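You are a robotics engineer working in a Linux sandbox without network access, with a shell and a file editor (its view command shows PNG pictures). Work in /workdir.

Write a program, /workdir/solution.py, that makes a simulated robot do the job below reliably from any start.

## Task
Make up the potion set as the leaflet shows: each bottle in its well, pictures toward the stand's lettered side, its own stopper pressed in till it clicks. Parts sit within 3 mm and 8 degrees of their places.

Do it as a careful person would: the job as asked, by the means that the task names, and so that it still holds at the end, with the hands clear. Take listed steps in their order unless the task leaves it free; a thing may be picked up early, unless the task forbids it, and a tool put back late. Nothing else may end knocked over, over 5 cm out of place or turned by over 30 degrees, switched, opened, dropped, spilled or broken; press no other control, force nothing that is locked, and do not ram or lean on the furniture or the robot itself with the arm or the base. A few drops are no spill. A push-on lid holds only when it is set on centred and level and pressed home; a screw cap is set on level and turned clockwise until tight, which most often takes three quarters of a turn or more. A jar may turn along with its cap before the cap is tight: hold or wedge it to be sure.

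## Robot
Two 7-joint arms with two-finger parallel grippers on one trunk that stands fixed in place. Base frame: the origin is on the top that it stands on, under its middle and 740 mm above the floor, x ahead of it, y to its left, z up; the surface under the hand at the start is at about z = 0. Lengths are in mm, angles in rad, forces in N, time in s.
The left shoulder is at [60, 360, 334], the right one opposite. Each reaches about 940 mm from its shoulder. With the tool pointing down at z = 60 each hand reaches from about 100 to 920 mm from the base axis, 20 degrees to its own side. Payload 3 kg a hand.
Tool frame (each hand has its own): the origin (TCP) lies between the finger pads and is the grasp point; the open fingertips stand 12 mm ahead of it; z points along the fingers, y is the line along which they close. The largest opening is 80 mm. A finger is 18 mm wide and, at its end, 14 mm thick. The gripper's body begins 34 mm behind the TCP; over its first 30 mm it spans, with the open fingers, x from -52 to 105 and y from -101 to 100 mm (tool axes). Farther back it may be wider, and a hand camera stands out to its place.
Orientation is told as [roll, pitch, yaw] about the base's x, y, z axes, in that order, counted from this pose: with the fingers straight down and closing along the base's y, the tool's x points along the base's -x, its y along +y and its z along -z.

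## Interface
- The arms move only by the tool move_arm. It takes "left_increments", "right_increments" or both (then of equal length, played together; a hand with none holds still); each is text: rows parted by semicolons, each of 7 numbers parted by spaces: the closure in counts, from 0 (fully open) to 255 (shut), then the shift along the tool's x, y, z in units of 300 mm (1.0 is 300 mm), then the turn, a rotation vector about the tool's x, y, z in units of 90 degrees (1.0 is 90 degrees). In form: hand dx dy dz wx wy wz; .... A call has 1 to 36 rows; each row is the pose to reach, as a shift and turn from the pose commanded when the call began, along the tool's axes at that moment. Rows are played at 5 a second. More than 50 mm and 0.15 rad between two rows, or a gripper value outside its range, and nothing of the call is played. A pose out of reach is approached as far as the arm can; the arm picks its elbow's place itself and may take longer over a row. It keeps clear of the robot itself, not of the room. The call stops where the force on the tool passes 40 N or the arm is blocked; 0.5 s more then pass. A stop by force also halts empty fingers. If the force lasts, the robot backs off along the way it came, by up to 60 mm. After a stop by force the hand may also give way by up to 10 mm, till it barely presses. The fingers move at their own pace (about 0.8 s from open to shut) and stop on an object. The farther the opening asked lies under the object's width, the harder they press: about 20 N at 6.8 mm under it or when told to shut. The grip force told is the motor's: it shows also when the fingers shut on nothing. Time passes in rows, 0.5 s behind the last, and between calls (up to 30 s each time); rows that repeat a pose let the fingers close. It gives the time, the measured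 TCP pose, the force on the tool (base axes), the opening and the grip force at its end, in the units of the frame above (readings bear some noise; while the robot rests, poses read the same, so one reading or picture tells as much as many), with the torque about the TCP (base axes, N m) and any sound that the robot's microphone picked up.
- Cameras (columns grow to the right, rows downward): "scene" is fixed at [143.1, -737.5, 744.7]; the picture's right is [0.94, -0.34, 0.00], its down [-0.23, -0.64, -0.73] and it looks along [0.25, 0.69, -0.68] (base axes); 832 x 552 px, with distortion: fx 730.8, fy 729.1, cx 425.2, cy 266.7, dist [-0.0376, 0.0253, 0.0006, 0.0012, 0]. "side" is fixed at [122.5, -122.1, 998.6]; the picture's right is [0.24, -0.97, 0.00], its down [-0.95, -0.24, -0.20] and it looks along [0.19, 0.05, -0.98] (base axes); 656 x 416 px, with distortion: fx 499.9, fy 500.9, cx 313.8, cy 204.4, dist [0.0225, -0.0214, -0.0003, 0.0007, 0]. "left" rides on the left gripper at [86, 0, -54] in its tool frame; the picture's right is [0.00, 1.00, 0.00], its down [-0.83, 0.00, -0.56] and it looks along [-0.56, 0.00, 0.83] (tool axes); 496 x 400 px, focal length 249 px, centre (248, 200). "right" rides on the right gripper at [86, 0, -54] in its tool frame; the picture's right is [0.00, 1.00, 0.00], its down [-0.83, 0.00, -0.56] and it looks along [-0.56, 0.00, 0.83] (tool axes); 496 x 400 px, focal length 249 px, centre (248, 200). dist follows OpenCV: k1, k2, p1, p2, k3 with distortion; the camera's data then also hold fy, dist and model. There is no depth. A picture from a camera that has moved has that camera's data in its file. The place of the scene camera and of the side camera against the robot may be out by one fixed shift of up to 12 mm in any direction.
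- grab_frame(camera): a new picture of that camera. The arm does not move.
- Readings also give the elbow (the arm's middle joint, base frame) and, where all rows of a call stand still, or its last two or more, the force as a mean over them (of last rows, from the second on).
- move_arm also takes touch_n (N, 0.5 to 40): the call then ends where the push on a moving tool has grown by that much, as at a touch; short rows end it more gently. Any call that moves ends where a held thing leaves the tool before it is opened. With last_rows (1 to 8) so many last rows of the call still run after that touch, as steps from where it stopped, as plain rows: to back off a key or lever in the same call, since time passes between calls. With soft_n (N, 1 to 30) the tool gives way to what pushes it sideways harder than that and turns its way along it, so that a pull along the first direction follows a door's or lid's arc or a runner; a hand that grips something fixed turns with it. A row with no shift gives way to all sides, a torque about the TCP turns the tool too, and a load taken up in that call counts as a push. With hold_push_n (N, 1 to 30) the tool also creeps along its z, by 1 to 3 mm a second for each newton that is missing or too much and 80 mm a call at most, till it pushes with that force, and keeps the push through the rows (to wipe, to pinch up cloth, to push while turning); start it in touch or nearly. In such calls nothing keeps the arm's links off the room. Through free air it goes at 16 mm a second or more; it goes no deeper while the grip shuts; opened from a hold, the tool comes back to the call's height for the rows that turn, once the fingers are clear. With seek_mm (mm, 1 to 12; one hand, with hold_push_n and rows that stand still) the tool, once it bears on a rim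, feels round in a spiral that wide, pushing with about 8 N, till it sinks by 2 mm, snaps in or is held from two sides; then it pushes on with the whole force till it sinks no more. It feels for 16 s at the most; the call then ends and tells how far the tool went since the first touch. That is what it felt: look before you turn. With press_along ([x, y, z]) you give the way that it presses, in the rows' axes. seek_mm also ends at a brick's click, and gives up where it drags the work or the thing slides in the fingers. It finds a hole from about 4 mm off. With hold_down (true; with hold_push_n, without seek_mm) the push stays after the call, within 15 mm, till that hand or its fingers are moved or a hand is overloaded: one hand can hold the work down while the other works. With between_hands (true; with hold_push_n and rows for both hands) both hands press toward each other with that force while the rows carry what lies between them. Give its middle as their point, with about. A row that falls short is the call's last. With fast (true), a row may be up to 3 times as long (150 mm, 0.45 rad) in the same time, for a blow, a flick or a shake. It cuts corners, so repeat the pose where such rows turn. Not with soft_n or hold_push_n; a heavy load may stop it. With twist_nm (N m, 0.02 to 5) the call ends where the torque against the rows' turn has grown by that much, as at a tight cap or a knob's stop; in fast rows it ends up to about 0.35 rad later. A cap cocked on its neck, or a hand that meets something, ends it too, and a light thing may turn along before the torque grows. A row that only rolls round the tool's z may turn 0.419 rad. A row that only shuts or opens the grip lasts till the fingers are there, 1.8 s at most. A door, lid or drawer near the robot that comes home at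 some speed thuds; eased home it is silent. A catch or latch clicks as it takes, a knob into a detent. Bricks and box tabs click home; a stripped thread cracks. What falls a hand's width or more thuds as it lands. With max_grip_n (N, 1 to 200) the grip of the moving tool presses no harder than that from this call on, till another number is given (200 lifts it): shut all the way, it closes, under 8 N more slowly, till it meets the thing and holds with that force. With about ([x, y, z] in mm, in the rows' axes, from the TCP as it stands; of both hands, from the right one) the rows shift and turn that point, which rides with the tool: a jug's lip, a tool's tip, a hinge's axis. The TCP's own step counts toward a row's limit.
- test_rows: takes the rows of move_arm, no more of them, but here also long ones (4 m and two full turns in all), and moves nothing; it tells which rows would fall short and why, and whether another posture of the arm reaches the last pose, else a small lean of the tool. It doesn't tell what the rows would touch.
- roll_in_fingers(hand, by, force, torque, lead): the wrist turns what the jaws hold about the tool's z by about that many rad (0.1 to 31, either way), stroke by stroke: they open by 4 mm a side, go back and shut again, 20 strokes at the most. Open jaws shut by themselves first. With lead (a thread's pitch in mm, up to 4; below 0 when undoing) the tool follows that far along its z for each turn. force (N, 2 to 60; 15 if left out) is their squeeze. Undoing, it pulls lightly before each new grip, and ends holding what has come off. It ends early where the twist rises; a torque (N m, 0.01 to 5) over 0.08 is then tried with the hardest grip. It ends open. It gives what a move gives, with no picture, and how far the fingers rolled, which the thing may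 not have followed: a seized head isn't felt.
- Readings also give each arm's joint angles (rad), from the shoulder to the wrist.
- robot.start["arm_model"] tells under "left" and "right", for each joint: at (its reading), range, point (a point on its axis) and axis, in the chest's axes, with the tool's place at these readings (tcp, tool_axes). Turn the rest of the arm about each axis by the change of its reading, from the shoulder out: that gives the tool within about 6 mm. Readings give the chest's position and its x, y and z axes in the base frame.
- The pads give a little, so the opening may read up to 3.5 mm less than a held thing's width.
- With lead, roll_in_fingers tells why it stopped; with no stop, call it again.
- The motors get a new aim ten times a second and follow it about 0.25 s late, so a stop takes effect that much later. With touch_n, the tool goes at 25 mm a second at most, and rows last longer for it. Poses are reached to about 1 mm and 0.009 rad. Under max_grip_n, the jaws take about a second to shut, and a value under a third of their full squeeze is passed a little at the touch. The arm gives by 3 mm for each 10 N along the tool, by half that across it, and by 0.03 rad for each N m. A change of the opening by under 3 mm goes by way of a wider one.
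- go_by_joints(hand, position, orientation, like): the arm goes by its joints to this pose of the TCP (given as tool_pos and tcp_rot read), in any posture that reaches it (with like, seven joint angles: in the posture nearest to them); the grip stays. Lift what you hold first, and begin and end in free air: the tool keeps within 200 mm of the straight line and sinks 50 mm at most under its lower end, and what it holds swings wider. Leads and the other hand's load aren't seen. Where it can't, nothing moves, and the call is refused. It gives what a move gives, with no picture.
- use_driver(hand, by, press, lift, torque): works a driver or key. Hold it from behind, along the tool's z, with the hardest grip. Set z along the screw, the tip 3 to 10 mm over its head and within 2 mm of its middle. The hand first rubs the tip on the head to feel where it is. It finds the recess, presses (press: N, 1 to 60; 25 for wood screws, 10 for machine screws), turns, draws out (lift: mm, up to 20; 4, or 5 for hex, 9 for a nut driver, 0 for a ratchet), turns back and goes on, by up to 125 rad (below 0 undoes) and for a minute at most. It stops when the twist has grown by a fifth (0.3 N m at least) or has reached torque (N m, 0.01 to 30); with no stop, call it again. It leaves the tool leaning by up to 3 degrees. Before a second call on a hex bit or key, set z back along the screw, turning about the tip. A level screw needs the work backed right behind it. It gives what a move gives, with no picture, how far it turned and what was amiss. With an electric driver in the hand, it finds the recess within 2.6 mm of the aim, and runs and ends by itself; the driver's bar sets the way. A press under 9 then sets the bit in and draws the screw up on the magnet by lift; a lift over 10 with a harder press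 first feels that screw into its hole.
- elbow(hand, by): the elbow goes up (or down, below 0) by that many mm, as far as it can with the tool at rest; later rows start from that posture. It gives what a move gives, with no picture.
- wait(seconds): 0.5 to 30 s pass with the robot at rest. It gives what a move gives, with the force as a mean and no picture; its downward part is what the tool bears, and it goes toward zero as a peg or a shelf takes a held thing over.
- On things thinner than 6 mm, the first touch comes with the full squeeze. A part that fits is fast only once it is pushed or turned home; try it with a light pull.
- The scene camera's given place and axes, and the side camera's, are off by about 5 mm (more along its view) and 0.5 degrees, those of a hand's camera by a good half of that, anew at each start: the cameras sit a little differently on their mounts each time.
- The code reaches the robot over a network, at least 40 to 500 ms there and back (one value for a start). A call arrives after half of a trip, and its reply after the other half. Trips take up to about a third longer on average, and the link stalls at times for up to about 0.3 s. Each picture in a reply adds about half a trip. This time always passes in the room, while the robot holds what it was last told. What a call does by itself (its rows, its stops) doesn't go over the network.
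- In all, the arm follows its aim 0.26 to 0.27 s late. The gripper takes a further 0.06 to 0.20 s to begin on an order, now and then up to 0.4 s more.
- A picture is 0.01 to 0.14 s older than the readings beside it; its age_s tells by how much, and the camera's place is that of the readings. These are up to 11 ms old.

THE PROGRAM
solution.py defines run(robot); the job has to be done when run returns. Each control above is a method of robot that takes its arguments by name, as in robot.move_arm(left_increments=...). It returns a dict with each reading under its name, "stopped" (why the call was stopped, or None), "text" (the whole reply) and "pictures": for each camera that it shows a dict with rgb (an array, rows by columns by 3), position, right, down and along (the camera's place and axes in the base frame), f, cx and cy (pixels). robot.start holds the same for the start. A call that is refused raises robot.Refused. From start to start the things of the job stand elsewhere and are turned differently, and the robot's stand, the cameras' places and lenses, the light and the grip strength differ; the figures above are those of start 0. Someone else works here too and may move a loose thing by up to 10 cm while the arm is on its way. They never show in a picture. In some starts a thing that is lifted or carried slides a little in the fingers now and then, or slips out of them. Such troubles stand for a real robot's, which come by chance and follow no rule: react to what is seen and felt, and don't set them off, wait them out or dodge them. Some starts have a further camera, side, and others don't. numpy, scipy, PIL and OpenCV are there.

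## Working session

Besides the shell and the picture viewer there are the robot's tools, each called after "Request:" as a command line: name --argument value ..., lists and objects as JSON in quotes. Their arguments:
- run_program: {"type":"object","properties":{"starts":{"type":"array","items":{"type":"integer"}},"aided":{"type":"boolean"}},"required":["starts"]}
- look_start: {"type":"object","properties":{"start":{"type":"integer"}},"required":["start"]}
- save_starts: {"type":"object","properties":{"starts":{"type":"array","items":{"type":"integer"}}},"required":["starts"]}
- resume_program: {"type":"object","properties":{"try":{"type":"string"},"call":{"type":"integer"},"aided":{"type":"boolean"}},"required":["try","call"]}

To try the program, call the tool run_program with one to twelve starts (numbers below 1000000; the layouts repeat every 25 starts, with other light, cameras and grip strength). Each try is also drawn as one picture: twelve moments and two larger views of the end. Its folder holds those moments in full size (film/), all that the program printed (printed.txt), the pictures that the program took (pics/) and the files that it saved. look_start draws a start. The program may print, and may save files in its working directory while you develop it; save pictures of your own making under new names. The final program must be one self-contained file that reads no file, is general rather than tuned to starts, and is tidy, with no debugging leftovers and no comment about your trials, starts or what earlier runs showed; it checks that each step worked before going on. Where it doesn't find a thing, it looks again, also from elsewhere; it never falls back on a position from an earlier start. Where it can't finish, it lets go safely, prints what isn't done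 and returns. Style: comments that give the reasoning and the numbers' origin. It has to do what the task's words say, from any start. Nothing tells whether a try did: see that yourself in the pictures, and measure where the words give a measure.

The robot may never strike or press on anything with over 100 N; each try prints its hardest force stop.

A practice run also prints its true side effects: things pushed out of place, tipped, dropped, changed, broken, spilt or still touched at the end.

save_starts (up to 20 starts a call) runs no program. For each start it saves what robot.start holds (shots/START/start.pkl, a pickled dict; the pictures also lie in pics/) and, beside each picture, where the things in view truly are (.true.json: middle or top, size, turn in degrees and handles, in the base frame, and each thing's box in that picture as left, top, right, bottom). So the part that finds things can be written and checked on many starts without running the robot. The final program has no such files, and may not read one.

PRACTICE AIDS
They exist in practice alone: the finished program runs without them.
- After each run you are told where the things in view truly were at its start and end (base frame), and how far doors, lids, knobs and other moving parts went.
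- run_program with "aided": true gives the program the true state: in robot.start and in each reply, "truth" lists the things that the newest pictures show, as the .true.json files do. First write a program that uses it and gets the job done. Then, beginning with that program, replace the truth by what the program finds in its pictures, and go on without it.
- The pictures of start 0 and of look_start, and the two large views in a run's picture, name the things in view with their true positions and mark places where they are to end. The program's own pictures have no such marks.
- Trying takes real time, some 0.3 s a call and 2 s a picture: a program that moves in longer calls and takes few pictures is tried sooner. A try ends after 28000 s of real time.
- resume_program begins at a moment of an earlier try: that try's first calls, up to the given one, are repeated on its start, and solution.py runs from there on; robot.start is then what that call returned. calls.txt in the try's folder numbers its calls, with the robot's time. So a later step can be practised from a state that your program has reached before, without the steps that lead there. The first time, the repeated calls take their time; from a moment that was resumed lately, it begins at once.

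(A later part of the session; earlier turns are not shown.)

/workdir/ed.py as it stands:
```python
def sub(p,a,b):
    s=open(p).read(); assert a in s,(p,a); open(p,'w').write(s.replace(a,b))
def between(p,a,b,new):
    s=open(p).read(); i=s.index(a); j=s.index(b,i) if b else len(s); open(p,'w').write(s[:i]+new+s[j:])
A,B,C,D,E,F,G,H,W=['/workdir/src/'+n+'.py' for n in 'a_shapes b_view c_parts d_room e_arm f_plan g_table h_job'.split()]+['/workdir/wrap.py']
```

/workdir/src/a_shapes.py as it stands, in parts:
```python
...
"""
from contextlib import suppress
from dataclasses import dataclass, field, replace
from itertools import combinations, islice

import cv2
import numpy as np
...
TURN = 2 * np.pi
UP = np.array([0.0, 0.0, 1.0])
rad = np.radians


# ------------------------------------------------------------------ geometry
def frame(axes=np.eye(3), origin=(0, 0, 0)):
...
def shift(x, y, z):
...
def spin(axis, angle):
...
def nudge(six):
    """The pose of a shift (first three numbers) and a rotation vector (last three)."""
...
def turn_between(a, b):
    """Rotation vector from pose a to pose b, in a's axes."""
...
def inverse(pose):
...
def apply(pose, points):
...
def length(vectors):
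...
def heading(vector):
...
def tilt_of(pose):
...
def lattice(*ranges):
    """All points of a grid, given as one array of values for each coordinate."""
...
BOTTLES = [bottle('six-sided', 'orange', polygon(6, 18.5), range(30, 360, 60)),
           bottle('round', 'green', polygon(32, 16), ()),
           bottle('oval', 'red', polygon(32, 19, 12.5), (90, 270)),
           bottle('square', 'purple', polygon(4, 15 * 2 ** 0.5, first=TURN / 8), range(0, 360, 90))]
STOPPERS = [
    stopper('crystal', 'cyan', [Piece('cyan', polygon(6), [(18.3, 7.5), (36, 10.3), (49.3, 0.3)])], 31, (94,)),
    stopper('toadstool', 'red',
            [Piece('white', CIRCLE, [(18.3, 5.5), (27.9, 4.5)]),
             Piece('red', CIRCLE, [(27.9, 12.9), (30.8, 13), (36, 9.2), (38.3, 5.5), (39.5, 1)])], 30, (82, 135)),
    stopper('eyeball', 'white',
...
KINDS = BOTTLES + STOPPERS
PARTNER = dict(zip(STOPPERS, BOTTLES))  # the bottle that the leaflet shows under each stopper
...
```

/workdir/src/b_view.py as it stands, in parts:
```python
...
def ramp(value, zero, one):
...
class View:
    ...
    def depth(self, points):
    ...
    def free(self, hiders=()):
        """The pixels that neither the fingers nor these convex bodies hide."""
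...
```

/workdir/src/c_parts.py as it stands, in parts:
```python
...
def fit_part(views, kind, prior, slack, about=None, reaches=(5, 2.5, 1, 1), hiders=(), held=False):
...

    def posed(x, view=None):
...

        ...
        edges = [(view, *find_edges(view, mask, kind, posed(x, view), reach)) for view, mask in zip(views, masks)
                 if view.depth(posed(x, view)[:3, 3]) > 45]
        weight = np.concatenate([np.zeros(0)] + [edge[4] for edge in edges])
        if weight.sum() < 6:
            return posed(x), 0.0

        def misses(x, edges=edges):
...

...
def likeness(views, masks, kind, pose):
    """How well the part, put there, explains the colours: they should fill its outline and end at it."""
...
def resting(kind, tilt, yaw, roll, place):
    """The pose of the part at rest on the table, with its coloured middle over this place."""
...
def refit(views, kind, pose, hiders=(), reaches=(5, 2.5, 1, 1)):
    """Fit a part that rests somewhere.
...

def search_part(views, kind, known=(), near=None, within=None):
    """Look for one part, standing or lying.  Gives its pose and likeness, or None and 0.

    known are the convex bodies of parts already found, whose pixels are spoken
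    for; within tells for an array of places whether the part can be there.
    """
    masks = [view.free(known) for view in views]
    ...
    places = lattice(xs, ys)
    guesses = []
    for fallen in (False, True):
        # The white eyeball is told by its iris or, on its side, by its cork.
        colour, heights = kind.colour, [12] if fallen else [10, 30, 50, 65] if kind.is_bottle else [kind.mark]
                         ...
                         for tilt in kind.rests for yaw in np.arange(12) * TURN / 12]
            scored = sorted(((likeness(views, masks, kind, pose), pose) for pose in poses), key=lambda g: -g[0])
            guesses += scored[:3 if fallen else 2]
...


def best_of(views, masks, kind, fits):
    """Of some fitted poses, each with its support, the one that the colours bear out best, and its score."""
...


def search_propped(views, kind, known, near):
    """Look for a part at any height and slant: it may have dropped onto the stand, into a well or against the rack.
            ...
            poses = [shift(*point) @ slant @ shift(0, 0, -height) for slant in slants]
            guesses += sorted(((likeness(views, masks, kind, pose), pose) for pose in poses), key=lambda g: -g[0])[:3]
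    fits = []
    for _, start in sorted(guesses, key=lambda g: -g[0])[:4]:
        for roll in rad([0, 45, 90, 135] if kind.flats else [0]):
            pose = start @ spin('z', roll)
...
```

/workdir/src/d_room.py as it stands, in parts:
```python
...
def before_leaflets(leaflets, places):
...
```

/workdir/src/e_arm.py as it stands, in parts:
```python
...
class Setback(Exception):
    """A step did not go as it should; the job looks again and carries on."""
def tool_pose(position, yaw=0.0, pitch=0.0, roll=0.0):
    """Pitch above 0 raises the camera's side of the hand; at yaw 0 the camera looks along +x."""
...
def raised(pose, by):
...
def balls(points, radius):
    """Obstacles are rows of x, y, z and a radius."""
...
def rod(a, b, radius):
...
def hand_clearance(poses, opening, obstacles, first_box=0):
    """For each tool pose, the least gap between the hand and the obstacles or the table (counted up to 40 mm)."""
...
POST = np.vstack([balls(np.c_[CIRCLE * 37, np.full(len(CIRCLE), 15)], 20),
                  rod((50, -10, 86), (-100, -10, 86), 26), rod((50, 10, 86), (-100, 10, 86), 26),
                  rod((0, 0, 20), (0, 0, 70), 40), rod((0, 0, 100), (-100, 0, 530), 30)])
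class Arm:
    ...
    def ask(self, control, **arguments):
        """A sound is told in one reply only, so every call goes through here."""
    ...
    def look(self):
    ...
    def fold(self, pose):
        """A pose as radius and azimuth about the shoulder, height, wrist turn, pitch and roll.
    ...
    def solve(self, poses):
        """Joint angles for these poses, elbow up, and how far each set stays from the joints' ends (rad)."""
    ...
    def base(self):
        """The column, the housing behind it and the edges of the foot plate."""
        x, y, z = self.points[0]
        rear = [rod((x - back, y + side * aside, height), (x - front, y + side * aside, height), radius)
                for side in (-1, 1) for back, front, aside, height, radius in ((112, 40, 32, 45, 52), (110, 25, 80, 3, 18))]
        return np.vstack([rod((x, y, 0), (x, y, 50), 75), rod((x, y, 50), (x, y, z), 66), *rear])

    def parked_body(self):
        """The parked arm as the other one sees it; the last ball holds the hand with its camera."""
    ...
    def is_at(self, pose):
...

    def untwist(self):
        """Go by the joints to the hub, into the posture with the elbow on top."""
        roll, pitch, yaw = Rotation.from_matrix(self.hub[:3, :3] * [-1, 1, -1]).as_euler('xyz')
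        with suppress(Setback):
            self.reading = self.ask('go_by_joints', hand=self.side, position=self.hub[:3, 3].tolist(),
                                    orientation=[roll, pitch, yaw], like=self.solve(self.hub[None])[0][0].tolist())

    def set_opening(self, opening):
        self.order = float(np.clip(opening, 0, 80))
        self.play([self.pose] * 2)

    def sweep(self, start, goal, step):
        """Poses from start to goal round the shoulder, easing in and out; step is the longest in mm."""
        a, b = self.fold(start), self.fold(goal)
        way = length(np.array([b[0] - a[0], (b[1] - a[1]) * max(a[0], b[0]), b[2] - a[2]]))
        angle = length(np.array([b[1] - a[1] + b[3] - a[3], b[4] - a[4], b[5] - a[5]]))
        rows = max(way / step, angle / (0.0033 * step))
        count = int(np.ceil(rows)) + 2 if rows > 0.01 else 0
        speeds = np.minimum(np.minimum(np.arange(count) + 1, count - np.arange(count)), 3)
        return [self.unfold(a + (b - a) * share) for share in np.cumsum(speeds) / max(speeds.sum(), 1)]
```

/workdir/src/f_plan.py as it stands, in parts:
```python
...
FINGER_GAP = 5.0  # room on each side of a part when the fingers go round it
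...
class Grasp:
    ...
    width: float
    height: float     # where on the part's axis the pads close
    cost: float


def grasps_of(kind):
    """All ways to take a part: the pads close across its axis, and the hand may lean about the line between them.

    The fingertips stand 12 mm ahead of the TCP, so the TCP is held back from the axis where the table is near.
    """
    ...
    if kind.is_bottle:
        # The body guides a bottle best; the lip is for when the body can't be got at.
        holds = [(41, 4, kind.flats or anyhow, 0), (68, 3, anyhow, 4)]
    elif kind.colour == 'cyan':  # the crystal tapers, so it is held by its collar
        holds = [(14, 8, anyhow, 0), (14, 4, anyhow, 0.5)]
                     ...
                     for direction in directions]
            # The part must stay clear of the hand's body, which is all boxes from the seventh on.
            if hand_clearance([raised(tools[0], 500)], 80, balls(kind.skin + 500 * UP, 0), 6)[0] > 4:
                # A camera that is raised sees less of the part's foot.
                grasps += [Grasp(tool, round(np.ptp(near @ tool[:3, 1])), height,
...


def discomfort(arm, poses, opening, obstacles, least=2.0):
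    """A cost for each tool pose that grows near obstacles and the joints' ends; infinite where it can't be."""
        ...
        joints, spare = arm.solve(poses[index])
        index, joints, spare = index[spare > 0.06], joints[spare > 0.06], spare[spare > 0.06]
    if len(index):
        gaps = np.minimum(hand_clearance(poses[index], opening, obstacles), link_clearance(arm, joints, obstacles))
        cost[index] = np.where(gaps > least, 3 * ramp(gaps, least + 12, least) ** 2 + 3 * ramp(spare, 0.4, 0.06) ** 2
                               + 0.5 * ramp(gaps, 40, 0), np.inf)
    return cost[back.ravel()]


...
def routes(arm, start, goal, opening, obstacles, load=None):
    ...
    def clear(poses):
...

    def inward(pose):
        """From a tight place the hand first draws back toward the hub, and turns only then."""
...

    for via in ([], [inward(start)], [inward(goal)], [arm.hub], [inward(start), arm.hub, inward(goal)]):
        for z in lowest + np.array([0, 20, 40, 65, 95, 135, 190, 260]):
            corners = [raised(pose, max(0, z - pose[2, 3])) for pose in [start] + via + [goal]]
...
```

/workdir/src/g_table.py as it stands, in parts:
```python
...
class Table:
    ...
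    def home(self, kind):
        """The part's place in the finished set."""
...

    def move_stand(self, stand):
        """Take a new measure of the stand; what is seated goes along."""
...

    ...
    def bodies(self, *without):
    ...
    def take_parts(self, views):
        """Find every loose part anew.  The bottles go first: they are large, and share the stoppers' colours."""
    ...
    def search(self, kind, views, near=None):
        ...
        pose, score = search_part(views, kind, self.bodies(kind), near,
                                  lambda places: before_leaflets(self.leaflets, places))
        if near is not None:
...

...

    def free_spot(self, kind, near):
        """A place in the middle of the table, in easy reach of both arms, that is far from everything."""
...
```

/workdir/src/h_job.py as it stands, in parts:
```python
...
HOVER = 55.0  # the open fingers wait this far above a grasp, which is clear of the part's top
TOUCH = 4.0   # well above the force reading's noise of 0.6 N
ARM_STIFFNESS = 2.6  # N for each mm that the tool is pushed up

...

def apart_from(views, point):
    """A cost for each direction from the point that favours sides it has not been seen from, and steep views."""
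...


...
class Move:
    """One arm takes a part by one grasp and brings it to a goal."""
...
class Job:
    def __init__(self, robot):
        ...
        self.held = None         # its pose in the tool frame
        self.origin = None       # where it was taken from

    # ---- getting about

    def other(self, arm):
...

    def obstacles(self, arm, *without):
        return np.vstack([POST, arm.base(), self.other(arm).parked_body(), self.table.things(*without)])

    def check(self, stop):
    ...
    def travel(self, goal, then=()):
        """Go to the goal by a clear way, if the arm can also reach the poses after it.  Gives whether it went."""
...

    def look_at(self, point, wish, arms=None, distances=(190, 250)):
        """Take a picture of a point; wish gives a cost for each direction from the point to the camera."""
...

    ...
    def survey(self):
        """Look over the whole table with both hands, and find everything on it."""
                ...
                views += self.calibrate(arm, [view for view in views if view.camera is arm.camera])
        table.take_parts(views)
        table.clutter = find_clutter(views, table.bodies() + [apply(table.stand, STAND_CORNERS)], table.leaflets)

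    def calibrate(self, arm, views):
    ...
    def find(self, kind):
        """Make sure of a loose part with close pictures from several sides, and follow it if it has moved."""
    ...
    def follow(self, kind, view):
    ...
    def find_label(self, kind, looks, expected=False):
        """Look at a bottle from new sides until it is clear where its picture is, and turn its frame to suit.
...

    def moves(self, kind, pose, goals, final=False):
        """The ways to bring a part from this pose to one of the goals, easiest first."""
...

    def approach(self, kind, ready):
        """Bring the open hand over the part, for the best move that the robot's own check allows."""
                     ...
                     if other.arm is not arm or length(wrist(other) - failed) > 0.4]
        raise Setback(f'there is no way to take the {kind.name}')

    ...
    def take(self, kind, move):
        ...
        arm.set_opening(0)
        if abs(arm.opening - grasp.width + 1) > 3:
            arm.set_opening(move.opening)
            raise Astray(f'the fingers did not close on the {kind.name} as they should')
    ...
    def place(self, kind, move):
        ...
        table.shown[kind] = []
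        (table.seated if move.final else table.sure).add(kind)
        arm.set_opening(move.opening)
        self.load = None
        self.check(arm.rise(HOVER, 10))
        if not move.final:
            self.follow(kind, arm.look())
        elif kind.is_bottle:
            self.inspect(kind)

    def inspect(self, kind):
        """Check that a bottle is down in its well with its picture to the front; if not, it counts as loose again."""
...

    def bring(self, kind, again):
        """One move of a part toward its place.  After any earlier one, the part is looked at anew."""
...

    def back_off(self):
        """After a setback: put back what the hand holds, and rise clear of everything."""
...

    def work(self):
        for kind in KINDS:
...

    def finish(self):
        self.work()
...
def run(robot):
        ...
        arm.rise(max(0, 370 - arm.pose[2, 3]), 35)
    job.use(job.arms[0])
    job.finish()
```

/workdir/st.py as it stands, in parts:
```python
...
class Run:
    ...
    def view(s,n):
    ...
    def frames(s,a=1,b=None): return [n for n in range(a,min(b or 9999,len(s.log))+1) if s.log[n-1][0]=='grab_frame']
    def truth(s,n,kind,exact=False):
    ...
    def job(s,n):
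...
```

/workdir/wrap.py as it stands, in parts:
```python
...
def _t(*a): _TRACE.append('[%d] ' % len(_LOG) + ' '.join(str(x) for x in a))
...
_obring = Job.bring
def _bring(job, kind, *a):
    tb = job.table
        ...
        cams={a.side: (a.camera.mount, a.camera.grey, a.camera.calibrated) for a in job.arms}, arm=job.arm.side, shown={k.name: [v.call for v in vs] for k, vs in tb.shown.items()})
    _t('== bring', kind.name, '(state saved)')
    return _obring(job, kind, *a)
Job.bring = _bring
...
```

View /workdir/v/a.png

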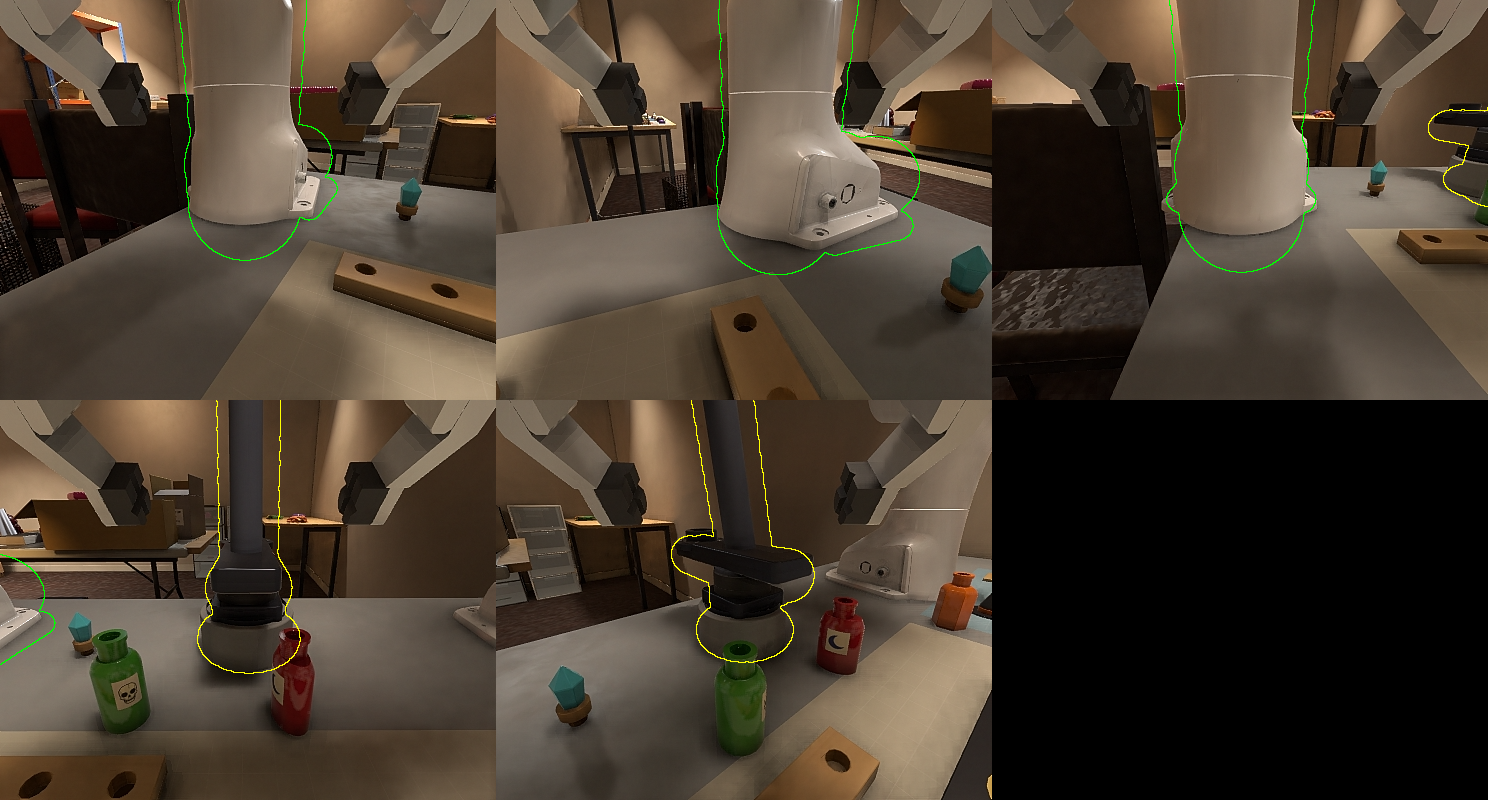

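```bash
cd /workdir && cp -r src src_bak17 && python3 - <<'E'
exec(open('ed.py').read())
# ---- arm
between(E, "        rear = [rod(", "        return np.vstack([rod((x, y, 0), (x, y, 50)", '''        rear = [rod((x - 95, y + side * aside, height), (x - 22, y + side * aside, height), radius)
                for side in (-1, 1) for aside, height, radius in ((32, 50, 52), (82, 3, 18))]
''')
between(E, "    def untwist(self):", "    def set_opening", '''    def swing(self, pose):
        """Go by the joints to a pose in free air, into the posture with the elbow on top."""
        roll, pitch, yaw = Rotation.from_matrix(pose[:3, :3] * [-1, 1, -1]).as_euler('xyz')
        with suppress(Setback):
            self.reading = self.ask('go_by_joints', hand=self.side, position=pose[:3, 3].tolist(),
                                    orientation=[roll, pitch, yaw], like=self.solve(pose[None])[0][0].tolist())

''')
# ---- plan
sub(F, '''    height: float     # where on the part's axis the pads close
    cost: float
''', '''    height: float     # where on the part's axis the pads close
    cost: float


def clears_hand(kind, tool):
    """Whether the part stays off the hand's body, which is all boxes from the seventh on."""
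    return hand_clearance([raised(tool, 500)], 80, balls(kind.skin + 500 * UP, 0), 6)[0] > 4
''')
sub(F, '''        # The body guides a bottle best; the lip is for when the body can't be got at.
        holds = [(41, 4, kind.flats or anyhow, 0), (68, 3, anyhow, 4)]
''', '''        # The faces guide a bottle best.  The lip is for when they can't be got
        # at, and the edges between them for when it lies on one of them.
        edges = {'orange': rad(range(0, 360, 60)), 'red': rad([0, 180])}.get(kind.colour, ())
        holds = [(41, 4, kind.flats or anyhow, 0), (68, 3, anyhow, 4), (41, 4, edges, 5)]
''')
sub(F, '''            # The part must stay clear of the hand's body, which is all boxes from the seventh on.
            if hand_clearance([raised(tools[0], 500)], 80, balls(kind.skin + 500 * UP, 0), 6)[0] > 4:
''', '''            if tools and clears_hand(kind, tools[0]):
''')
sub(F, '''def discomfort(''', '''def skew_grasps(kind, pose):
    """Ways to take a fallen part at any angle to its axis, which do for getting it out of a tight place."""
    middle, grasps = apply(pose, [0, 0, kind.mark]), []
    for yaw, pitch in lattice(np.arange(24) * TURN / 24, rad(np.arange(-30, 51, 10))):
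        # The fingertips' lowest edge stays 3 mm above the table.
        back = max(3, 12 + (3 + 9 * abs(np.sin(pitch)) - middle[2]) / np.cos(pitch))
        tool = inverse(pose) @ tool_pose(middle, yaw, pitch) @ shift(0, 0, -back)
        x, y, _ = apply(inverse(tool), kind.skin).T
        y = y[np.abs(x) < 14]
        tool = tool @ shift(0, (y.min() + y.max()) / 2, 0)
        if np.ptp(y) < 64 and clears_hand(kind, tool):
            skew = np.arcsin(min(1, abs(tool[2, 1])))
            grasps.append(Grasp(tool, 8 * np.ceil(np.ptp(y) / 8), kind.mark, 10 + 5 * skew + (pitch / 0.5) ** 2))
    return grasps


def discomfort(''')
sub(F, '''        index, joints, spare = index[spare > 0.06], joints[spare > 0.06], spare[spare > 0.06]
''', '''        # By swinging its elbow the robot gets a little past the ends that this model sees.
        index, joints, spare = (values[spare > -0.08] for values in (index, joints, spare))
''')
sub(F, '''        cost[index] = np.where(gaps > least, 3 * ramp(gaps, least + 12, least) ** 2 + 3 * ramp(spare, 0.4, 0.06) ** 2
                               + 0.5 * ramp(gaps, 40, 0), np.inf)
''', '''        crowding = 3 * ramp(gaps, least + 12, least) ** 2 + 0.5 * ramp(gaps, 40, 0)
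        strain = 3 * ramp(spare, 0.4, 0.06) ** 2 + 6 * ramp(spare, 0.06, -0.08)
        cost[index] = np.where(gaps > least, crowding + strain, np.inf)
''')
sub(F, '''    for via in ([], [inward(start)], [inward(goal)], [arm.hub], [inward(start), arm.hub, inward(goal)]):
''', '''    hub = raised(arm.hub, -arm.hub[2, 3])
    for via in ([], [inward(start)], [inward(goal)], [hub], [inward(start), hub, inward(goal)]):
''')
# ---- parts
sub(C, '''                 if view.depth(posed(x, view)[:3, 3]) > 45]''', '''                 if view.depth(apply(posed(x, view), kind.corners)).min() > 12]''')
sub(C, '''def search_part(views, kind, known=(), near=None, within=None):
    """Look for one part, standing or lying.  Gives its pose and likeness, or None and 0.

    known are the convex bodies of parts already found, whose pixels are spoken
    for; within tells for an array of places whether the part can be there.
''', '''def climb(views, masks, kind, pose, freedoms):
    """Shift and turn a rough guess, in ever smaller steps, for as long as its likeness grows.

    freedoms are among along, across, up, roll, pitch and yaw (0 to 5).  Gives the likeness and the pose.
    """
    best = likeness(views, masks, kind, pose)
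    for step in kind.height * np.array([0.2, 0.1, 0.05]):
        for _ in range(3):
            before = best
            for freedom in freedoms:
                about = frame(origin=apply(pose, [0, 0, kind.mark])) @ spin('z', heading(pose[:, 2]))
                six = np.eye(6)[freedom] * (step if freedom < 3 else 2 * step / kind.height)
                tries = [about @ nudge(sign * six) @ inverse(about) @ pose for sign in (-1, 1)]
                best, pose = max([(best, pose)] + [(likeness(views, masks, kind, p), p) for p in tries], key=first)
            if best == before:
                break
    return best, pose


def search_part(views, kind, known=(), near=None, within=None, last=None):
    """Look for one part, standing or lying.  Gives its pose and likeness, or None and 0.

    known are the convex bodies of parts already found, whose pixels are spoken for; within
    tells for an array of places whether the part can be there; last is where it was seen before.
''')
between(C, "            scored = sorted(((likeness(views, masks, kind, pose), pose) for pose in poses)", "def best_of", '''            scored = sorted(((likeness(views, masks, kind, pose), pose) for pose in poses), key=first, reverse=True)
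            guesses += scored[:3 if fallen else 2]
    guesses = [pose for _, pose in sorted(guesses, key=first, reverse=True)[:6]]
    # The middle of a lying part's colour is ill defined, so those guesses are too rough for its edges.
    guesses = [climb(views, masks, kind, pose, (0, 1, 5))[1] if tilt_of(pose) > 0.1 else pose for pose in guesses]
    if last is not None and apply(last, kind.corners)[:, 2].min() < 2:
        guesses.append(last)
    return best_of(views, masks, kind, [refit(views, kind, pose, known, (9, 6, 3, 2)) for pose in guesses])


''')
sub(C, '''            guesses += sorted(((likeness(views, masks, kind, pose), pose) for pose in poses), key=lambda g: -g[0])[:3]
    fits = []
    for _, start in sorted(guesses, key=lambda g: -g[0])[:4]:
''', '''            scored = sorted(((likeness(views, masks, kind, pose), pose) for pose in poses), key=first, reverse=True)
            guesses += scored[:3]
    fits = []
    for _, start in sorted(guesses, key=first, reverse=True)[:4]:
        start = climb(views, masks, kind, start, (0, 1, 2, 4, 5))[1]
''')
sub(A, "from itertools import combinations, islice\n", "from itertools import combinations, islice\nfrom operator import itemgetter\n")
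sub(A, "from contextlib import suppress\n", "from contextlib import suppress\nfrom copy import copy\n")
sub(A, "rad = np.radians\n", "rad = np.radians\nscore_of = itemgetter(0)  # for pairs of a score and what it is for\n")
s=open(C).read().replace('key=first','key=score_of'); open(C,'w').write(s)
# ---- table
sub(G, '''                                  lambda places: before_leaflets(self.leaflets, places))''', '''                                  lambda places: before_leaflets(self.leaflets, places), self.at.get(kind))''')
sub(G, '''    def move_stand(self, stand):''', '''    def loose(self):
        return [kind for kind in KINDS if kind in self.at and kind not in self.seated]

    def ahead(self, kind):
        """The table as it will be when this part's turn comes."""
        later = copy(self)
        later.at, later.seated = dict(self.at), self.seated | set(KINDS[:KINDS.index(kind)])
        for earlier in KINDS[:KINDS.index(kind)]:
            later.at[earlier] = later.home(earlier)
        return later

    def move_stand(self, stand):''')
between(G, "    def free_spot(", None, '''    def free_spots(self, kind):
        """Three places in the middle of the table, in easy reach of both arms, that are far from everything."""
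        places, spots = lattice(np.arange(210, 451, 10), np.arange(-240, 141, 10)), []
        room = cKDTree(self.things(kind)[:, :2]).query(places)[0]
        worth = np.minimum(room, 100) - 0.03 * length(places - self.at[kind][:2, 3])
        for _ in range(3):
            spots.append(places[worth.argmax()])
            worth[length(places - spots[-1]) < 70] = -np.inf
        return spots
''')
# ---- job
sub(H, '''    def obstacles(self, arm, *without):
        return np.vstack([POST, arm.base(), self.other(arm).parked_body(), self.table.things(*without)])
''', '''    def obstacles(self, arm, things=None):
        things = self.table.things() if things is None else things
        return np.vstack([POST, arm.base(), self.other(arm).parked_body(), things])
''')
between(H, "    def untwist(self):", "    def look_at", '''    def untwist(self):
        """Going by the joints swings the hand about, so it begins at the hub or above the leaflets."""
        arm = self.arm
        if self.travel(arm.hub) or self.travel(raised(arm.pose, max(0, 320 - arm.pose[2, 3]))):
            arm.swing(arm.hub)

    def park(self):
        arm = self.arm
        if not arm.is_at(arm.park):
            self.untwist()
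            if arm.is_at(arm.hub):
                arm.swing(arm.park)
        if not (arm.is_at(arm.park) or self.travel(arm.park)):
            raise Setback(f'the {arm.side} arm has no way out')

    def use(self, arm):
        """Make this arm the one at work, in a posture that leaves its joints room.  The hands are empty."""
        if arm is not self.arm:
            self.park()
            self.arm = arm
            arm.swing(arm.hub)
        elif arm.twisted:
            self.untwist()

''')
between(H, "    def moves(self, kind", "    def approach", '''    def moves(self, kind, pose, goals, final=False, choice=None):
        """The ways to bring a part from this pose to one of the goals, easiest first."""
        moves, choice = [], choice or self.grasps[kind]
        for arm in self.arms:
            obstacles = self.obstacles(arm, self.table.things(kind))
            for width in {grasp.width for grasp in choice}:
                grasps = [grasp for grasp in choice if grasp.width == width]
                tools, opening = np.array([grasp.tool for grasp in grasps]), width + 2 * FINGER_GAP
                taking = discomfort(arm, pose @ tools, opening, obstacles) + [grasp.cost for grasp in grasps]
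                index = np.flatnonzero(np.isfinite(taking))
                if len(index):
                    # The way down to the part may lead past a shoulder or the post.
                    taking[index] += 0.5 * discomfort(arm, raised(pose, HOVER + 40) @ tools[index], opening, obstacles)
                    ends = np.concatenate([goal @ tools[index] for goal in goals])
                    costs = taking[index] + discomfort(arm, ends, opening, obstacles).reshape(len(goals), -1)
                    # A short turn of the wrist under load is the safer one.
                    costs += [[0.3 * length(turn_between(pose, goal))] for goal in goals]
                    moves += [Move(costs[g, i], arm, grasps[index[i]], goals[g], final)
                              for g, i in np.argwhere(np.isfinite(costs))]
        return sorted(moves, key=lambda move: move.cost)

    def relays(self, kind, spot, goals):
        """Moves to a free spot, where the part stands or lies as it does now, each with the cost of going on."""
        pose = self.table.at[kind]
        tilt = 0 if tilt_of(pose) < 0.5 else min(kind.rests, key=lambda rest: abs(rest - tilt_of(pose)))
        roll = np.arctan2(pose[2, 1], -pose[2, 0]) if tilt else 0
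        choice = self.grasps[kind] + (skew_grasps(kind, pose) if tilt else [])
        rests = [resting(kind, tilt, yaw, roll, spot) for yaw in YAWS]
        onward = [min([move.cost for move in self.moves(kind, rest, goals[::1 + len(goals) // 13])] + [40])
                  for rest in rests]
        costs = {id(rest): cost + 3 for rest, cost in zip(rests, onward)}
        return [replace(move, cost=move.cost + costs[id(move.goal)])
                for move in self.moves(kind, pose, rests, choice=choice)]

    def plan(self, kind, ready):
        """Moves to the part's place if it is ready for that, else to stand it on a free spot; and ways round."""
        table, moves = self.table, []
        pose, spots = table.at[kind], table.free_spots(kind)
        if not ready:
            goals = [resting(kind, 0, yaw, 0, spot) for spot in spots for yaw in YAWS]
        elif kind.is_bottle:
            goals = [table.home(kind)]
        else:
            goals = [table.home(kind) @ spin('z', turn) for turn in np.arange(0, TURN, rad(30 if kind.turns else 15))]
        # Standing a fallen part up takes a grasp that leans far, and costs more in any case.
        easy = 9 if tilt_of(pose) < 0.5 else 14
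        moves = self.moves(kind, pose, goals, ready)
        for spot in spots:
            if moves and moves[0].cost < easy:
                break
            moves, easy = sorted(moves + self.relays(kind, spot, goals), key=lambda move: move.cost), 40
        return moves

    def tightness(self, kind, table):
        """How hard it is to get the hand round a part at all, on this table."""
        grasps = self.grasps[kind]
        poses = table.at[kind] @ np.array([grasp.tool for grasp in grasps])
        opening = min(grasp.width for grasp in grasps if grasp.cost < 4) + 2 * FINGER_GAP
        return min(discomfort(arm, poses, opening, self.obstacles(arm, table.things(kind))).min() for arm in self.arms)

    def in_the_way(self, kind, stuck):
        """A part that has to be put aside first, or None.

        That is one which the growing set would shut in or, if this part is stuck, its nearest loose neighbour.
        """
        table = self.table
        others = [other for other in table.loose() if other is not kind and other not in self.put_aside]

        def distance(other, pose):
            return length((table.at[other] - pose)[:2, 3])

        for other in others:
            if other not in self.free and min(distance(other, table.home(bottle)) for bottle in BOTTLES) < 150:
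                if self.tightness(other, table.ahead(other)) > max(2.5, self.tightness(other, table) + 1):
                    return other
                self.free.add(other)
        near = [other for other in others if stuck and distance(other, table.at[kind]) < 130]
        return min(near, key=lambda other: distance(other, table.at[kind]), default=None)

''')
sub(H, "        raise Setback(f'there is no way to take the {kind.name}')", "        raise Stuck(f'there is no way to take the {kind.name}')")
sub(H, '''def apart_from(''', '''class Stuck(Setback):
    """The hand can't get at the part as things stand."""


def apart_from(''')
sub(H, "ARM_STIFFNESS = 2.6", "YAWS = np.arange(12) * TURN / 12\nARM_STIFFNESS = 2.6")
sub(H, '''        self.origin = None       # where it was taken from
''', '''        self.origin = None       # where it was taken from
        self.put_aside = set()   # the parts that were moved to make room
        self.free = set()        # those that the set will not shut in, as of the last survey
''')
sub(H, '''        table.take_parts(views)
''', '''        table.take_parts(views)
        self.free.clear()
''')
sub(H, '''        if abs(arm.opening - grasp.width + 1) > 3:
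''', '''        # The pads give by about 1 mm.  A fallen part may also turn between them, which is no matter on a free spot.
        lenient = not move.final and tilt_of(table.at[kind]) > 0.5
        if arm.opening < 12 if lenient else abs(arm.opening - grasp.width + 1) > 3:
''')
sub(H, '''        (table.seated if move.final else table.sure).add(kind)
''', '''        if move.final:
            table.seated.add(kind)
''')
sub(H, '''        if not move.final:
            self.follow(kind, arm.look())
        elif kind.is_bottle:
            self.inspect(kind)
''', '''        if move.final and kind.is_bottle:
            self.inspect(kind)
''')
between(H, "    def bring(self, kind, again):", "    def back_off", '''    def bring(self, kind, aside=False):
        """One move of a part: to its place if it is ready for that, else to a free spot."""
        table = self.table
        if kind not in table.sure:
            self.find(kind)
        # Where a fallen bottle's picture is shows best once it stands in the open.
        ready = not aside and (not kind.is_bottle or (tilt_of(table.at[kind]) < 0.1 and self.find_label(kind, 5)))
        move = self.approach(kind, ready)
        self.take(kind, move)
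        self.place(kind, move)
        if kind not in table.seated:
            self.find(kind)

''')
between(H, "    def work(self):", "    def finish", '''    def seat(self, kind):
        """Get one part into its place, with whatever has to be done first."""
        table, stuck = self.table, False
        for _ in range(MOVES_A_PART):
            other = None
            try:
                if self.lost or kind not in table.at:
                    self.survey()
                self.lost = False
                if kind in table.seated or not (kind.is_bottle or PARTNER[kind] in table.seated):
                    return
                if kind not in table.at:
                    raise Setback(f'the {kind.name} is not to be seen')
                other, stuck = self.in_the_way(kind, stuck), False
                self.put_aside.add(other)
                self.bring(other or kind, aside=other is not None)
            except Setback as setback:
                print(f'Setback: {setback}.')
                table.sure.discard(other or kind)
                self.lost, stuck = not isinstance(setback, Astray), isinstance(setback, Stuck)
                self.back_off()

    def work(self):
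        """All parts in the leaflet's order; one that failed gets a second turn when the table is emptier."""
        for kind in 2 * KINDS:
            self.seat(kind)

''')
sub(H, "YAWS =", "MOVES_A_PART = 8  # a fallen bottle in a tight place takes four\nYAWS =")
sub(H, '''    job.use(job.arms[0])
''', '''    job.travel(job.arm.park)
    job.arm = job.other(job.arm)
''')
E
cat > t30.py <<'E'
exec(open('st.py').read())
def P(p): return 'None' if p is None else '%s yaw %.0f tilt %.0f'%(p[:3,3],np.degrees(heading(p[:,2] if tilt_of(p)>.1 else p[:,0])),np.degrees(tilt_of(p)))
for name,a,b,ki in (('017_start18',141,170,0),('017_start18',205,222,0),('017_start18',239,258,0),('017_start18',293,316,0),('017_start16',256,276,6),('017_start16',312,332,6),('017_start16',424,449,6),('016_start2',210,230,4)):
    r=Run(name); job=r.job(a); k=KINDS[ki]; tb=job.table; vs=[r.view(n) for n in r.frames(a,b)][:4]; t=r.truth(b,k); print(name,k.name,t['centre'],t['yaw'],t['tilt'])
    for m in (2,4):
        t0=time.time(); p,s=search_part(vs[:m],k,tb.bodies(k),np.array(t['centre'])); t1=time.time(); q,u=search_propped(vs[:m],k,tb.bodies(k),np.array(t['centre']))
        print('  ',m,P(p),'%.2f'%s,'|',P(q),'%.2f'%u,'%.1f %.1f s'%(t1-t0,time.time()-t1))
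E
python3 t30.py
```

```text
017_start18 six-sided bottle [272.0, 135.0, 16.0] 84.0 90
   2 [305.87 131.82  16.04] yaw 174 tilt 90 0.67 | None 0.00 0.6 1.3 s
   4 [305.86 131.6   15.89] yaw 174 tilt 90 0.68 | [305.85 131.56  15.86] yaw 174 tilt 90 0.69 1.3 2.9 s
017_start18 six-sided bottle [272.0, 135.0, 16.0] 84.0 90
   2 [306.55 131.16  15.11] yaw 174 tilt 89 0.66 | [253.79 136.69  15.17] yaw -6 tilt 90 0.46 0.9 1.6 s
   4 [306.36 131.52  15.9 ] yaw 174 tilt 90 0.67 | [306.34 131.42  16.14] yaw 174 tilt 90 0.69 1.2 3.1 s
017_start18 six-sided bottle [272.0, 135.0, 16.0] 84.0 90
   2 [306.1  131.72  16.32] yaw 174 tilt 90 0.69 | [306.09 131.66  16.55] yaw 174 tilt 90 0.70 0.7 2.1 s
   4 [305.93 131.78  15.76] yaw 174 tilt 90 0.64 | [305.92 131.73  15.74] yaw 174 tilt 90 0.65 1.5 3.0 s
017_start18 six-sided bottle [272.0, 135.0, 16.0] 84.0 90
   2 [306.44 131.18  15.08] yaw 174 tilt 89 0.65 | [253.7  136.82  15.75] yaw -6 tilt 91 0.46 0.7 1.5 s
   4 [289.33 132.1    0.  ] yaw 141 tilt 0 0.22 | [306.   131.67  15.85] yaw 174 tilt 90 0.66 1.1 3.0 s
017_start16 eyeball stopper [210.0, -74.0, 10.0] 14.0 89
   2 [214.15 -92.62   9.68] yaw 103 tilt 88 0.35 | None 0.00 0.8 1.3 s
   4 [213.77 -93.23   9.7 ] yaw 102 tilt 88 0.47 | [213.77 -93.25   9.67] yaw 102 tilt 88 0.47 1.6 2.8 s
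017_start16 eyeball stopper [210.0, -74.0, 10.0] 14.0 89
   2 [216.51 -91.71   9.84] yaw 128 tilt 87 0.17 | None 0.00 0.9 1.5 s
   4 [214.49 -93.53  10.07] yaw 102 tilt 89 0.32 | None 0.00 1.6 2.8 s
017_start16 eyeball stopper [210.0, -74.0, 10.0] 14.0 89
   2 [216.85 -92.15  10.12] yaw 127 tilt 87 0.18 | None 0.00 1.3 2.2 s
   4 [215.13 -93.76  10.3 ] yaw 103 tilt 88 0.23 | [215.55 -93.58  10.92] yaw 105 tilt 92 0.24 2.1 2.9 s
016_start2 crystal stopper [262.0, -317.0, 10.0] 71.0 94
   2 [ 269.65 -293.31   11.33] yaw -109 tilt 93 0.66 | [ 269.7  -293.24   11.26] yaw -110 tilt 92 0.69 0.4 1.1 s
   4 [ 269.63 -293.42   11.34] yaw -109 tilt 93 0.71 | [ 269.64 -293.32   11.44] yaw -109 tilt 94 0.74 0.9 3.0 s
```

```bash
cd /workdir && python3 - <<'E'
exec(open('ed.py').read())
sub(H, '''    job.travel(job.arm.park)
    job.arm = job.other(job.arm)
''', '''    job.travel(job.arm.park)
    job.use(job.other(job.arm))
''')
sub(C, '''    guesses = []
    for fallen in (False, True):
''', '''    guesses = {False: [], True: []}
    for fallen in guesses:
''')
sub(C, '''            guesses += scored[:3 if fallen else 2]
    guesses = [pose for _, pose in sorted(guesses, key=score_of, reverse=True)[:6]]
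    # The middle of a lying part's colour is ill defined, so those guesses are too rough for its edges.
    guesses = [climb(views, masks, kind, pose, (0, 1, 5))[1] if tilt_of(pose) > 0.1 else pose for pose in guesses]
    if last is not None and apply(last, kind.corners)[:, 2].min() < 2:
        guesses.append(last)
    return best_of(views, masks, kind, [refit(views, kind, pose, known, (9, 6, 3, 2)) for pose in guesses])
''', '''            guesses[fallen] += scored[:3 if fallen else 2]
    standing, lying = ([pose for _, pose in sorted(some, key=score_of, reverse=True)[:4]] for some in guesses.values())
    # The middle of a lying part's colour is ill defined, so those guesses are too rough for its edges.
    poses = standing + [climb(views, masks, kind, pose, (0, 1, 5)) for pose in lying]
    if last is not None and apply(last, kind.corners)[:, 2].min() < 2:
        poses.append(last)
    return best_of(views, masks, kind, [refit(views, kind, pose, known, (9, 6, 3, 2)) for pose in poses])
''')
sub(C, "(0, 1, 2, 4, 5))[1]", "(0, 1, 2, 4, 5))")
sub(C, "    return best, pose\n", "    return pose\n")
sub(C, "freedoms are among along, across, up, roll, pitch and yaw (0 to 5).  Gives the likeness and the pose.", "freedoms are among along, across, up, roll, pitch and yaw (0 to 5).")
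sub(H, '''                other, stuck = self.in_the_way(kind, stuck), False
                self.put_aside.add(other)
                self.bring(other or kind, aside=other is not None)
''', '''                other, stuck = self.in_the_way(kind, stuck), False
                if other:
                    self.put_aside.add(other)
                self.bring(other or kind, aside=bool(other))
''')
sub(W, "def _bring(job, kind, *a):", "def _bring(job, kind, *a, **kw):")
sub(W, "_t('== bring', kind.name, '(state saved)')\n    return _obring(job, kind, *a)", "_t('== bring', kind.name, kw)\n    return _obring(job, kind, *a, **kw)")
E
cat t10.py; cat > t31.py <<'E'
exec(open('st.py').read())
def P(p): return '%s yaw %.0f tilt %.0f'%(p[:3,3].round(),np.degrees(heading(p[:,2] if tilt_of(p)>.1 else p[:,0])),np.degrees(tilt_of(p)))
def show(job,k,ready):
    t=time.time(); M=job.plan(k,ready); print(k.name,P(job.table.at[k]),len(M),'%.0f s'%(time.time()-t))
    for m in M[:200:50]: print('    ',m.arm.side,'%.1f'%m.cost,m.final,'w',m.grasp.width,'h',m.grasp.height,'gc %.1f'%m.grasp.cost,'take',np.degrees(m.arm.fold(job.table.at[k]@m.grasp.tool)[3:5]).round(),'give',np.degrees(m.arm.fold(m.goal@m.grasp.tool)[3:5]).round(),P(m.goal))
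show(Run('017_start23').job(202),STOPPERS[0],True)
show(Run('017_start16').job(311),STOPPERS[2],True)
show(Run('017_start18').job(140),BOTTLES[0],False)
show(Run('017_start18').job(496),STOPPERS[0],True)
for n in ('017_start16','017_start18','017_start23','017_start21','016_start2'):
    r=Run(n); job=r.job(min(r.states)); t=time.time(); k=job.in_the_way(BOTTLES[0],False); print(n,k and k.name,'%.1f s'%(time.time()-t))
    if k: show(job,k,False)
E
python3 t31.py
```

```text
exec(open('dev.py').read())
from plotall import truth
class R: pass
G={k:grasps_of(k) for k in KINDS}; print({k.name:len(g) for k,g in G.items()})
def scene(s):
    T=truth(s); at={}; obs=[]
    for t in T:
        k=kind_of(t['name']); c=np.array(t['centre'])
        if k:
            at[k]=shift(*c[:2],0)@spin('z',rad(t['yaw'])) if t['tilt']==0 else None
            if at[k] is None:
                L={2:-90,18:0,21:90,16:90}[s]; P=resting(k,k.rests[0],rad(L),0,c[:2]); at[k]=shift(*(c-apply(P,[0,0,k.height/2]))[:2],0)@P
        elif t['name']=='potion stand': S=shift(*c[:2],0)@spin('z',rad(t['yaw']))
        elif t['name']=='leaflet':
            y,z=lattice(np.arange(-210,211,9),np.arange(0,270,9)).T; obs.append(balls(apply(shift(*c[:2],0)@spin('z',rad(t['yaw']+90)),np.c_[-96+z/np.tan(LEAFLET_SLOPE),y,z]),8))
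        elif t['name']=='ghost shade': obs+=[balls(np.c_[CIRCLE*r+c[:2],np.full(24,z)],2) for z,r in((10, 34), (25, 33), (40, 32), (55, 30), (70, 28), (82, 23), (92, 15), (100, 6))]
        elif t['name']=='witch hat': obs+=[balls(np.c_[CIRCLE*r+c[:2],np.full(24,z)],2) for z,r in((10,26),(28,12),(48,4))]
    return at,S,np.vstack(obs)
if __name__=='__main__':
  for s in range(25):
    r=R(); r.start=pickle.load(open(f'shots/{s}/start.pkl','rb')); A={h:Arm(r,h) for h in('right','left')}
    at,S,obs=scene(s); out=[]; t0=time.time()
    for i,k in enumerate(KINDS):
        if k not in at: out.append('?'); continue
        goals=[S@WELLS[i]] if i<4 else [S@WELLS[i-4]@SEAT@spin('z',a) for a in np.arange(24)*TURN/24]
        res=''
        for h,a in A.items():
            o=A['left' if h=='right' else 'right']
            O=np.vstack([obs,POST,a.base(),o.parked_body(),balls(apply(S,lattice(np.arange(-114,115,8),np.arange(-28,29,8),[19])),1)]+[balls(apply(P,kk.skin),1) for kk,P in at.items() if kk is not k and not(i>=4 and kk is KINDS[i-4])])
            T=np.array([g.tool for g in G[k]]); w=max(g.width for g in G[k])+10
            c1=discomfort(a,at[k]@T,w,O); c2=discomfort(a,np.concatenate([g@T for g in goals]),w,O).reshape(len(goals),-1).min(0)
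            gc=np.array([g.cost for g in G[k]]); tot=(c1+c2+gc).min()
            res+='%s%s '%(h[0],'%.0f'%tot if tot<99 else '(%.0f,%.0f)'%((c1+gc).min(),(c2+gc).min()))
            if tot<3: break
        out.append(res.replace('inf','-')); at[k]=goals[0]
    print(s,'| '.join(out),'%.0fs'%(time.time()-t0))
crystal stopper [  17. -173.   -0.] yaw 14 tilt 0 357 3 s
     left 5.3 True w 20 h 14 gc 0.2 take [33. 10.] give [-6. 10.] [234. -79.  65.] yaw 0 tilt 0
     left 6.8 True w 20 h 14 gc 1.0 take [-72. -30.] give [-142.  -30.] [234. -79.  65.] yaw -30 tilt 0
     left 8.1 True w 20 h 14 gc 3.8 take [108.  40.] give [ 9. 40.] [234. -79.  65.] yaw -60 tilt 0
     left 10.9 True w 20 h 14 gc 5.2 take [107.  50.] give [-111.   50.] [234. -79.  65.] yaw -180 tilt 0
eyeball stopper [215. -93.  10.] yaw 105 tilt 88 124 12 s
     left 25.8 False w 32.0 h 28.4 gc 13.7 take [-153.   30.] give [-87.  30.] [ 358. -180.   10.] yaw 180 tilt 88
     right 27.5 False w 32.0 h 28.4 gc 13.1 take [71. 20.] give [-64.  20.] [ 316. -155.   10.] yaw -60 tilt 88
     left 31.1 False w 40.0 h 28.4 gc 15.9 take [-49.  40.] give [-131.   40.] [ 305. -194.   10.] yaw 30 tilt 88
six-sided bottle [306. 132.  16.] yaw 174 tilt 90 508 9 s
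     right 23.1 False w 40.0 h 25 gc 10.5 take [-66.   0.] give [-30.  -0.] [272.  82.  16.] yaw -150 tilt 90
     right 31.4 False w 48.0 h 25 gc 12.3 take [-51.  20.] give [15. 20.] [262.  92.  16.] yaw -120 tilt 90
     left 46.8 False w 37 h 41 gc 30.0 take [42. 20.] give [89. 20.] [272.  82.  16.] yaw -150 tilt 90
     right 58.0 False w 56.0 h 25 gc 12.6 take [-96.  20.] give [-90.  20.] [275.  70.  16.] yaw 180 tilt 90
crystal stopper [ 174. -321.   13.] yaw 15 tilt 94 29 6 s
     left 34.3 False w 32.0 h 31 gc 12.7 take [-117.  -10.] give [-113.  -10.] [193. -15.  13.] yaw 30 tilt 94
017_start16 eyeball stopper 7.8 s
eyeball stopper [215. -94.  10.] yaw 104 tilt 89 128 8 s
     left 30.2 False w 23 h 28.4 gc 9.1 take [-185.    9.] give [-65.   8.] [ 444. -145.   10.] yaw -120 tilt 88
     left 57.8 False w 23 h 28.4 gc 11.0 take [-185.   -1.] give [85. -2.] [ 405. -184.   10.] yaw 30 tilt 88
     right 63.6 False w 32.0 h 28.4 gc 13.9 take [178.   0.] give [78.  1.] [ 405. -156.   10.] yaw -30 tilt 88
017_start18 crystal stopper 0.4 s
crystal stopper [ 174. -322.   11.] yaw 15 tilt 91 192 20 s
     left 58.7 False w 32.0 h 31 gc 12.7 take [-117.  -10.] give [-114.  -12.] [193. -15.  13.] yaw 30 tilt 94
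     left 60.1 False w 40.0 h 31 gc 14.4 take [48. 20.] give [12. 22.] [219.  70.  13.] yaw 0 tilt 94
     left 60.8 False w 40.0 h 31 gc 14.4 take [48. 20.] give [-108.   22.] [ 455. -213.   13.] yaw -120 tilt 94
     left 62.5 False w 40.0 h 31 gc 14.0 take [48. 10.] give [-198.   12.] [ 467. -255.   13.] yaw 150 tilt 94
017_start23 None 20.9 s
017_start21 None 8.0 s
016_start2 None 14.0 s
```

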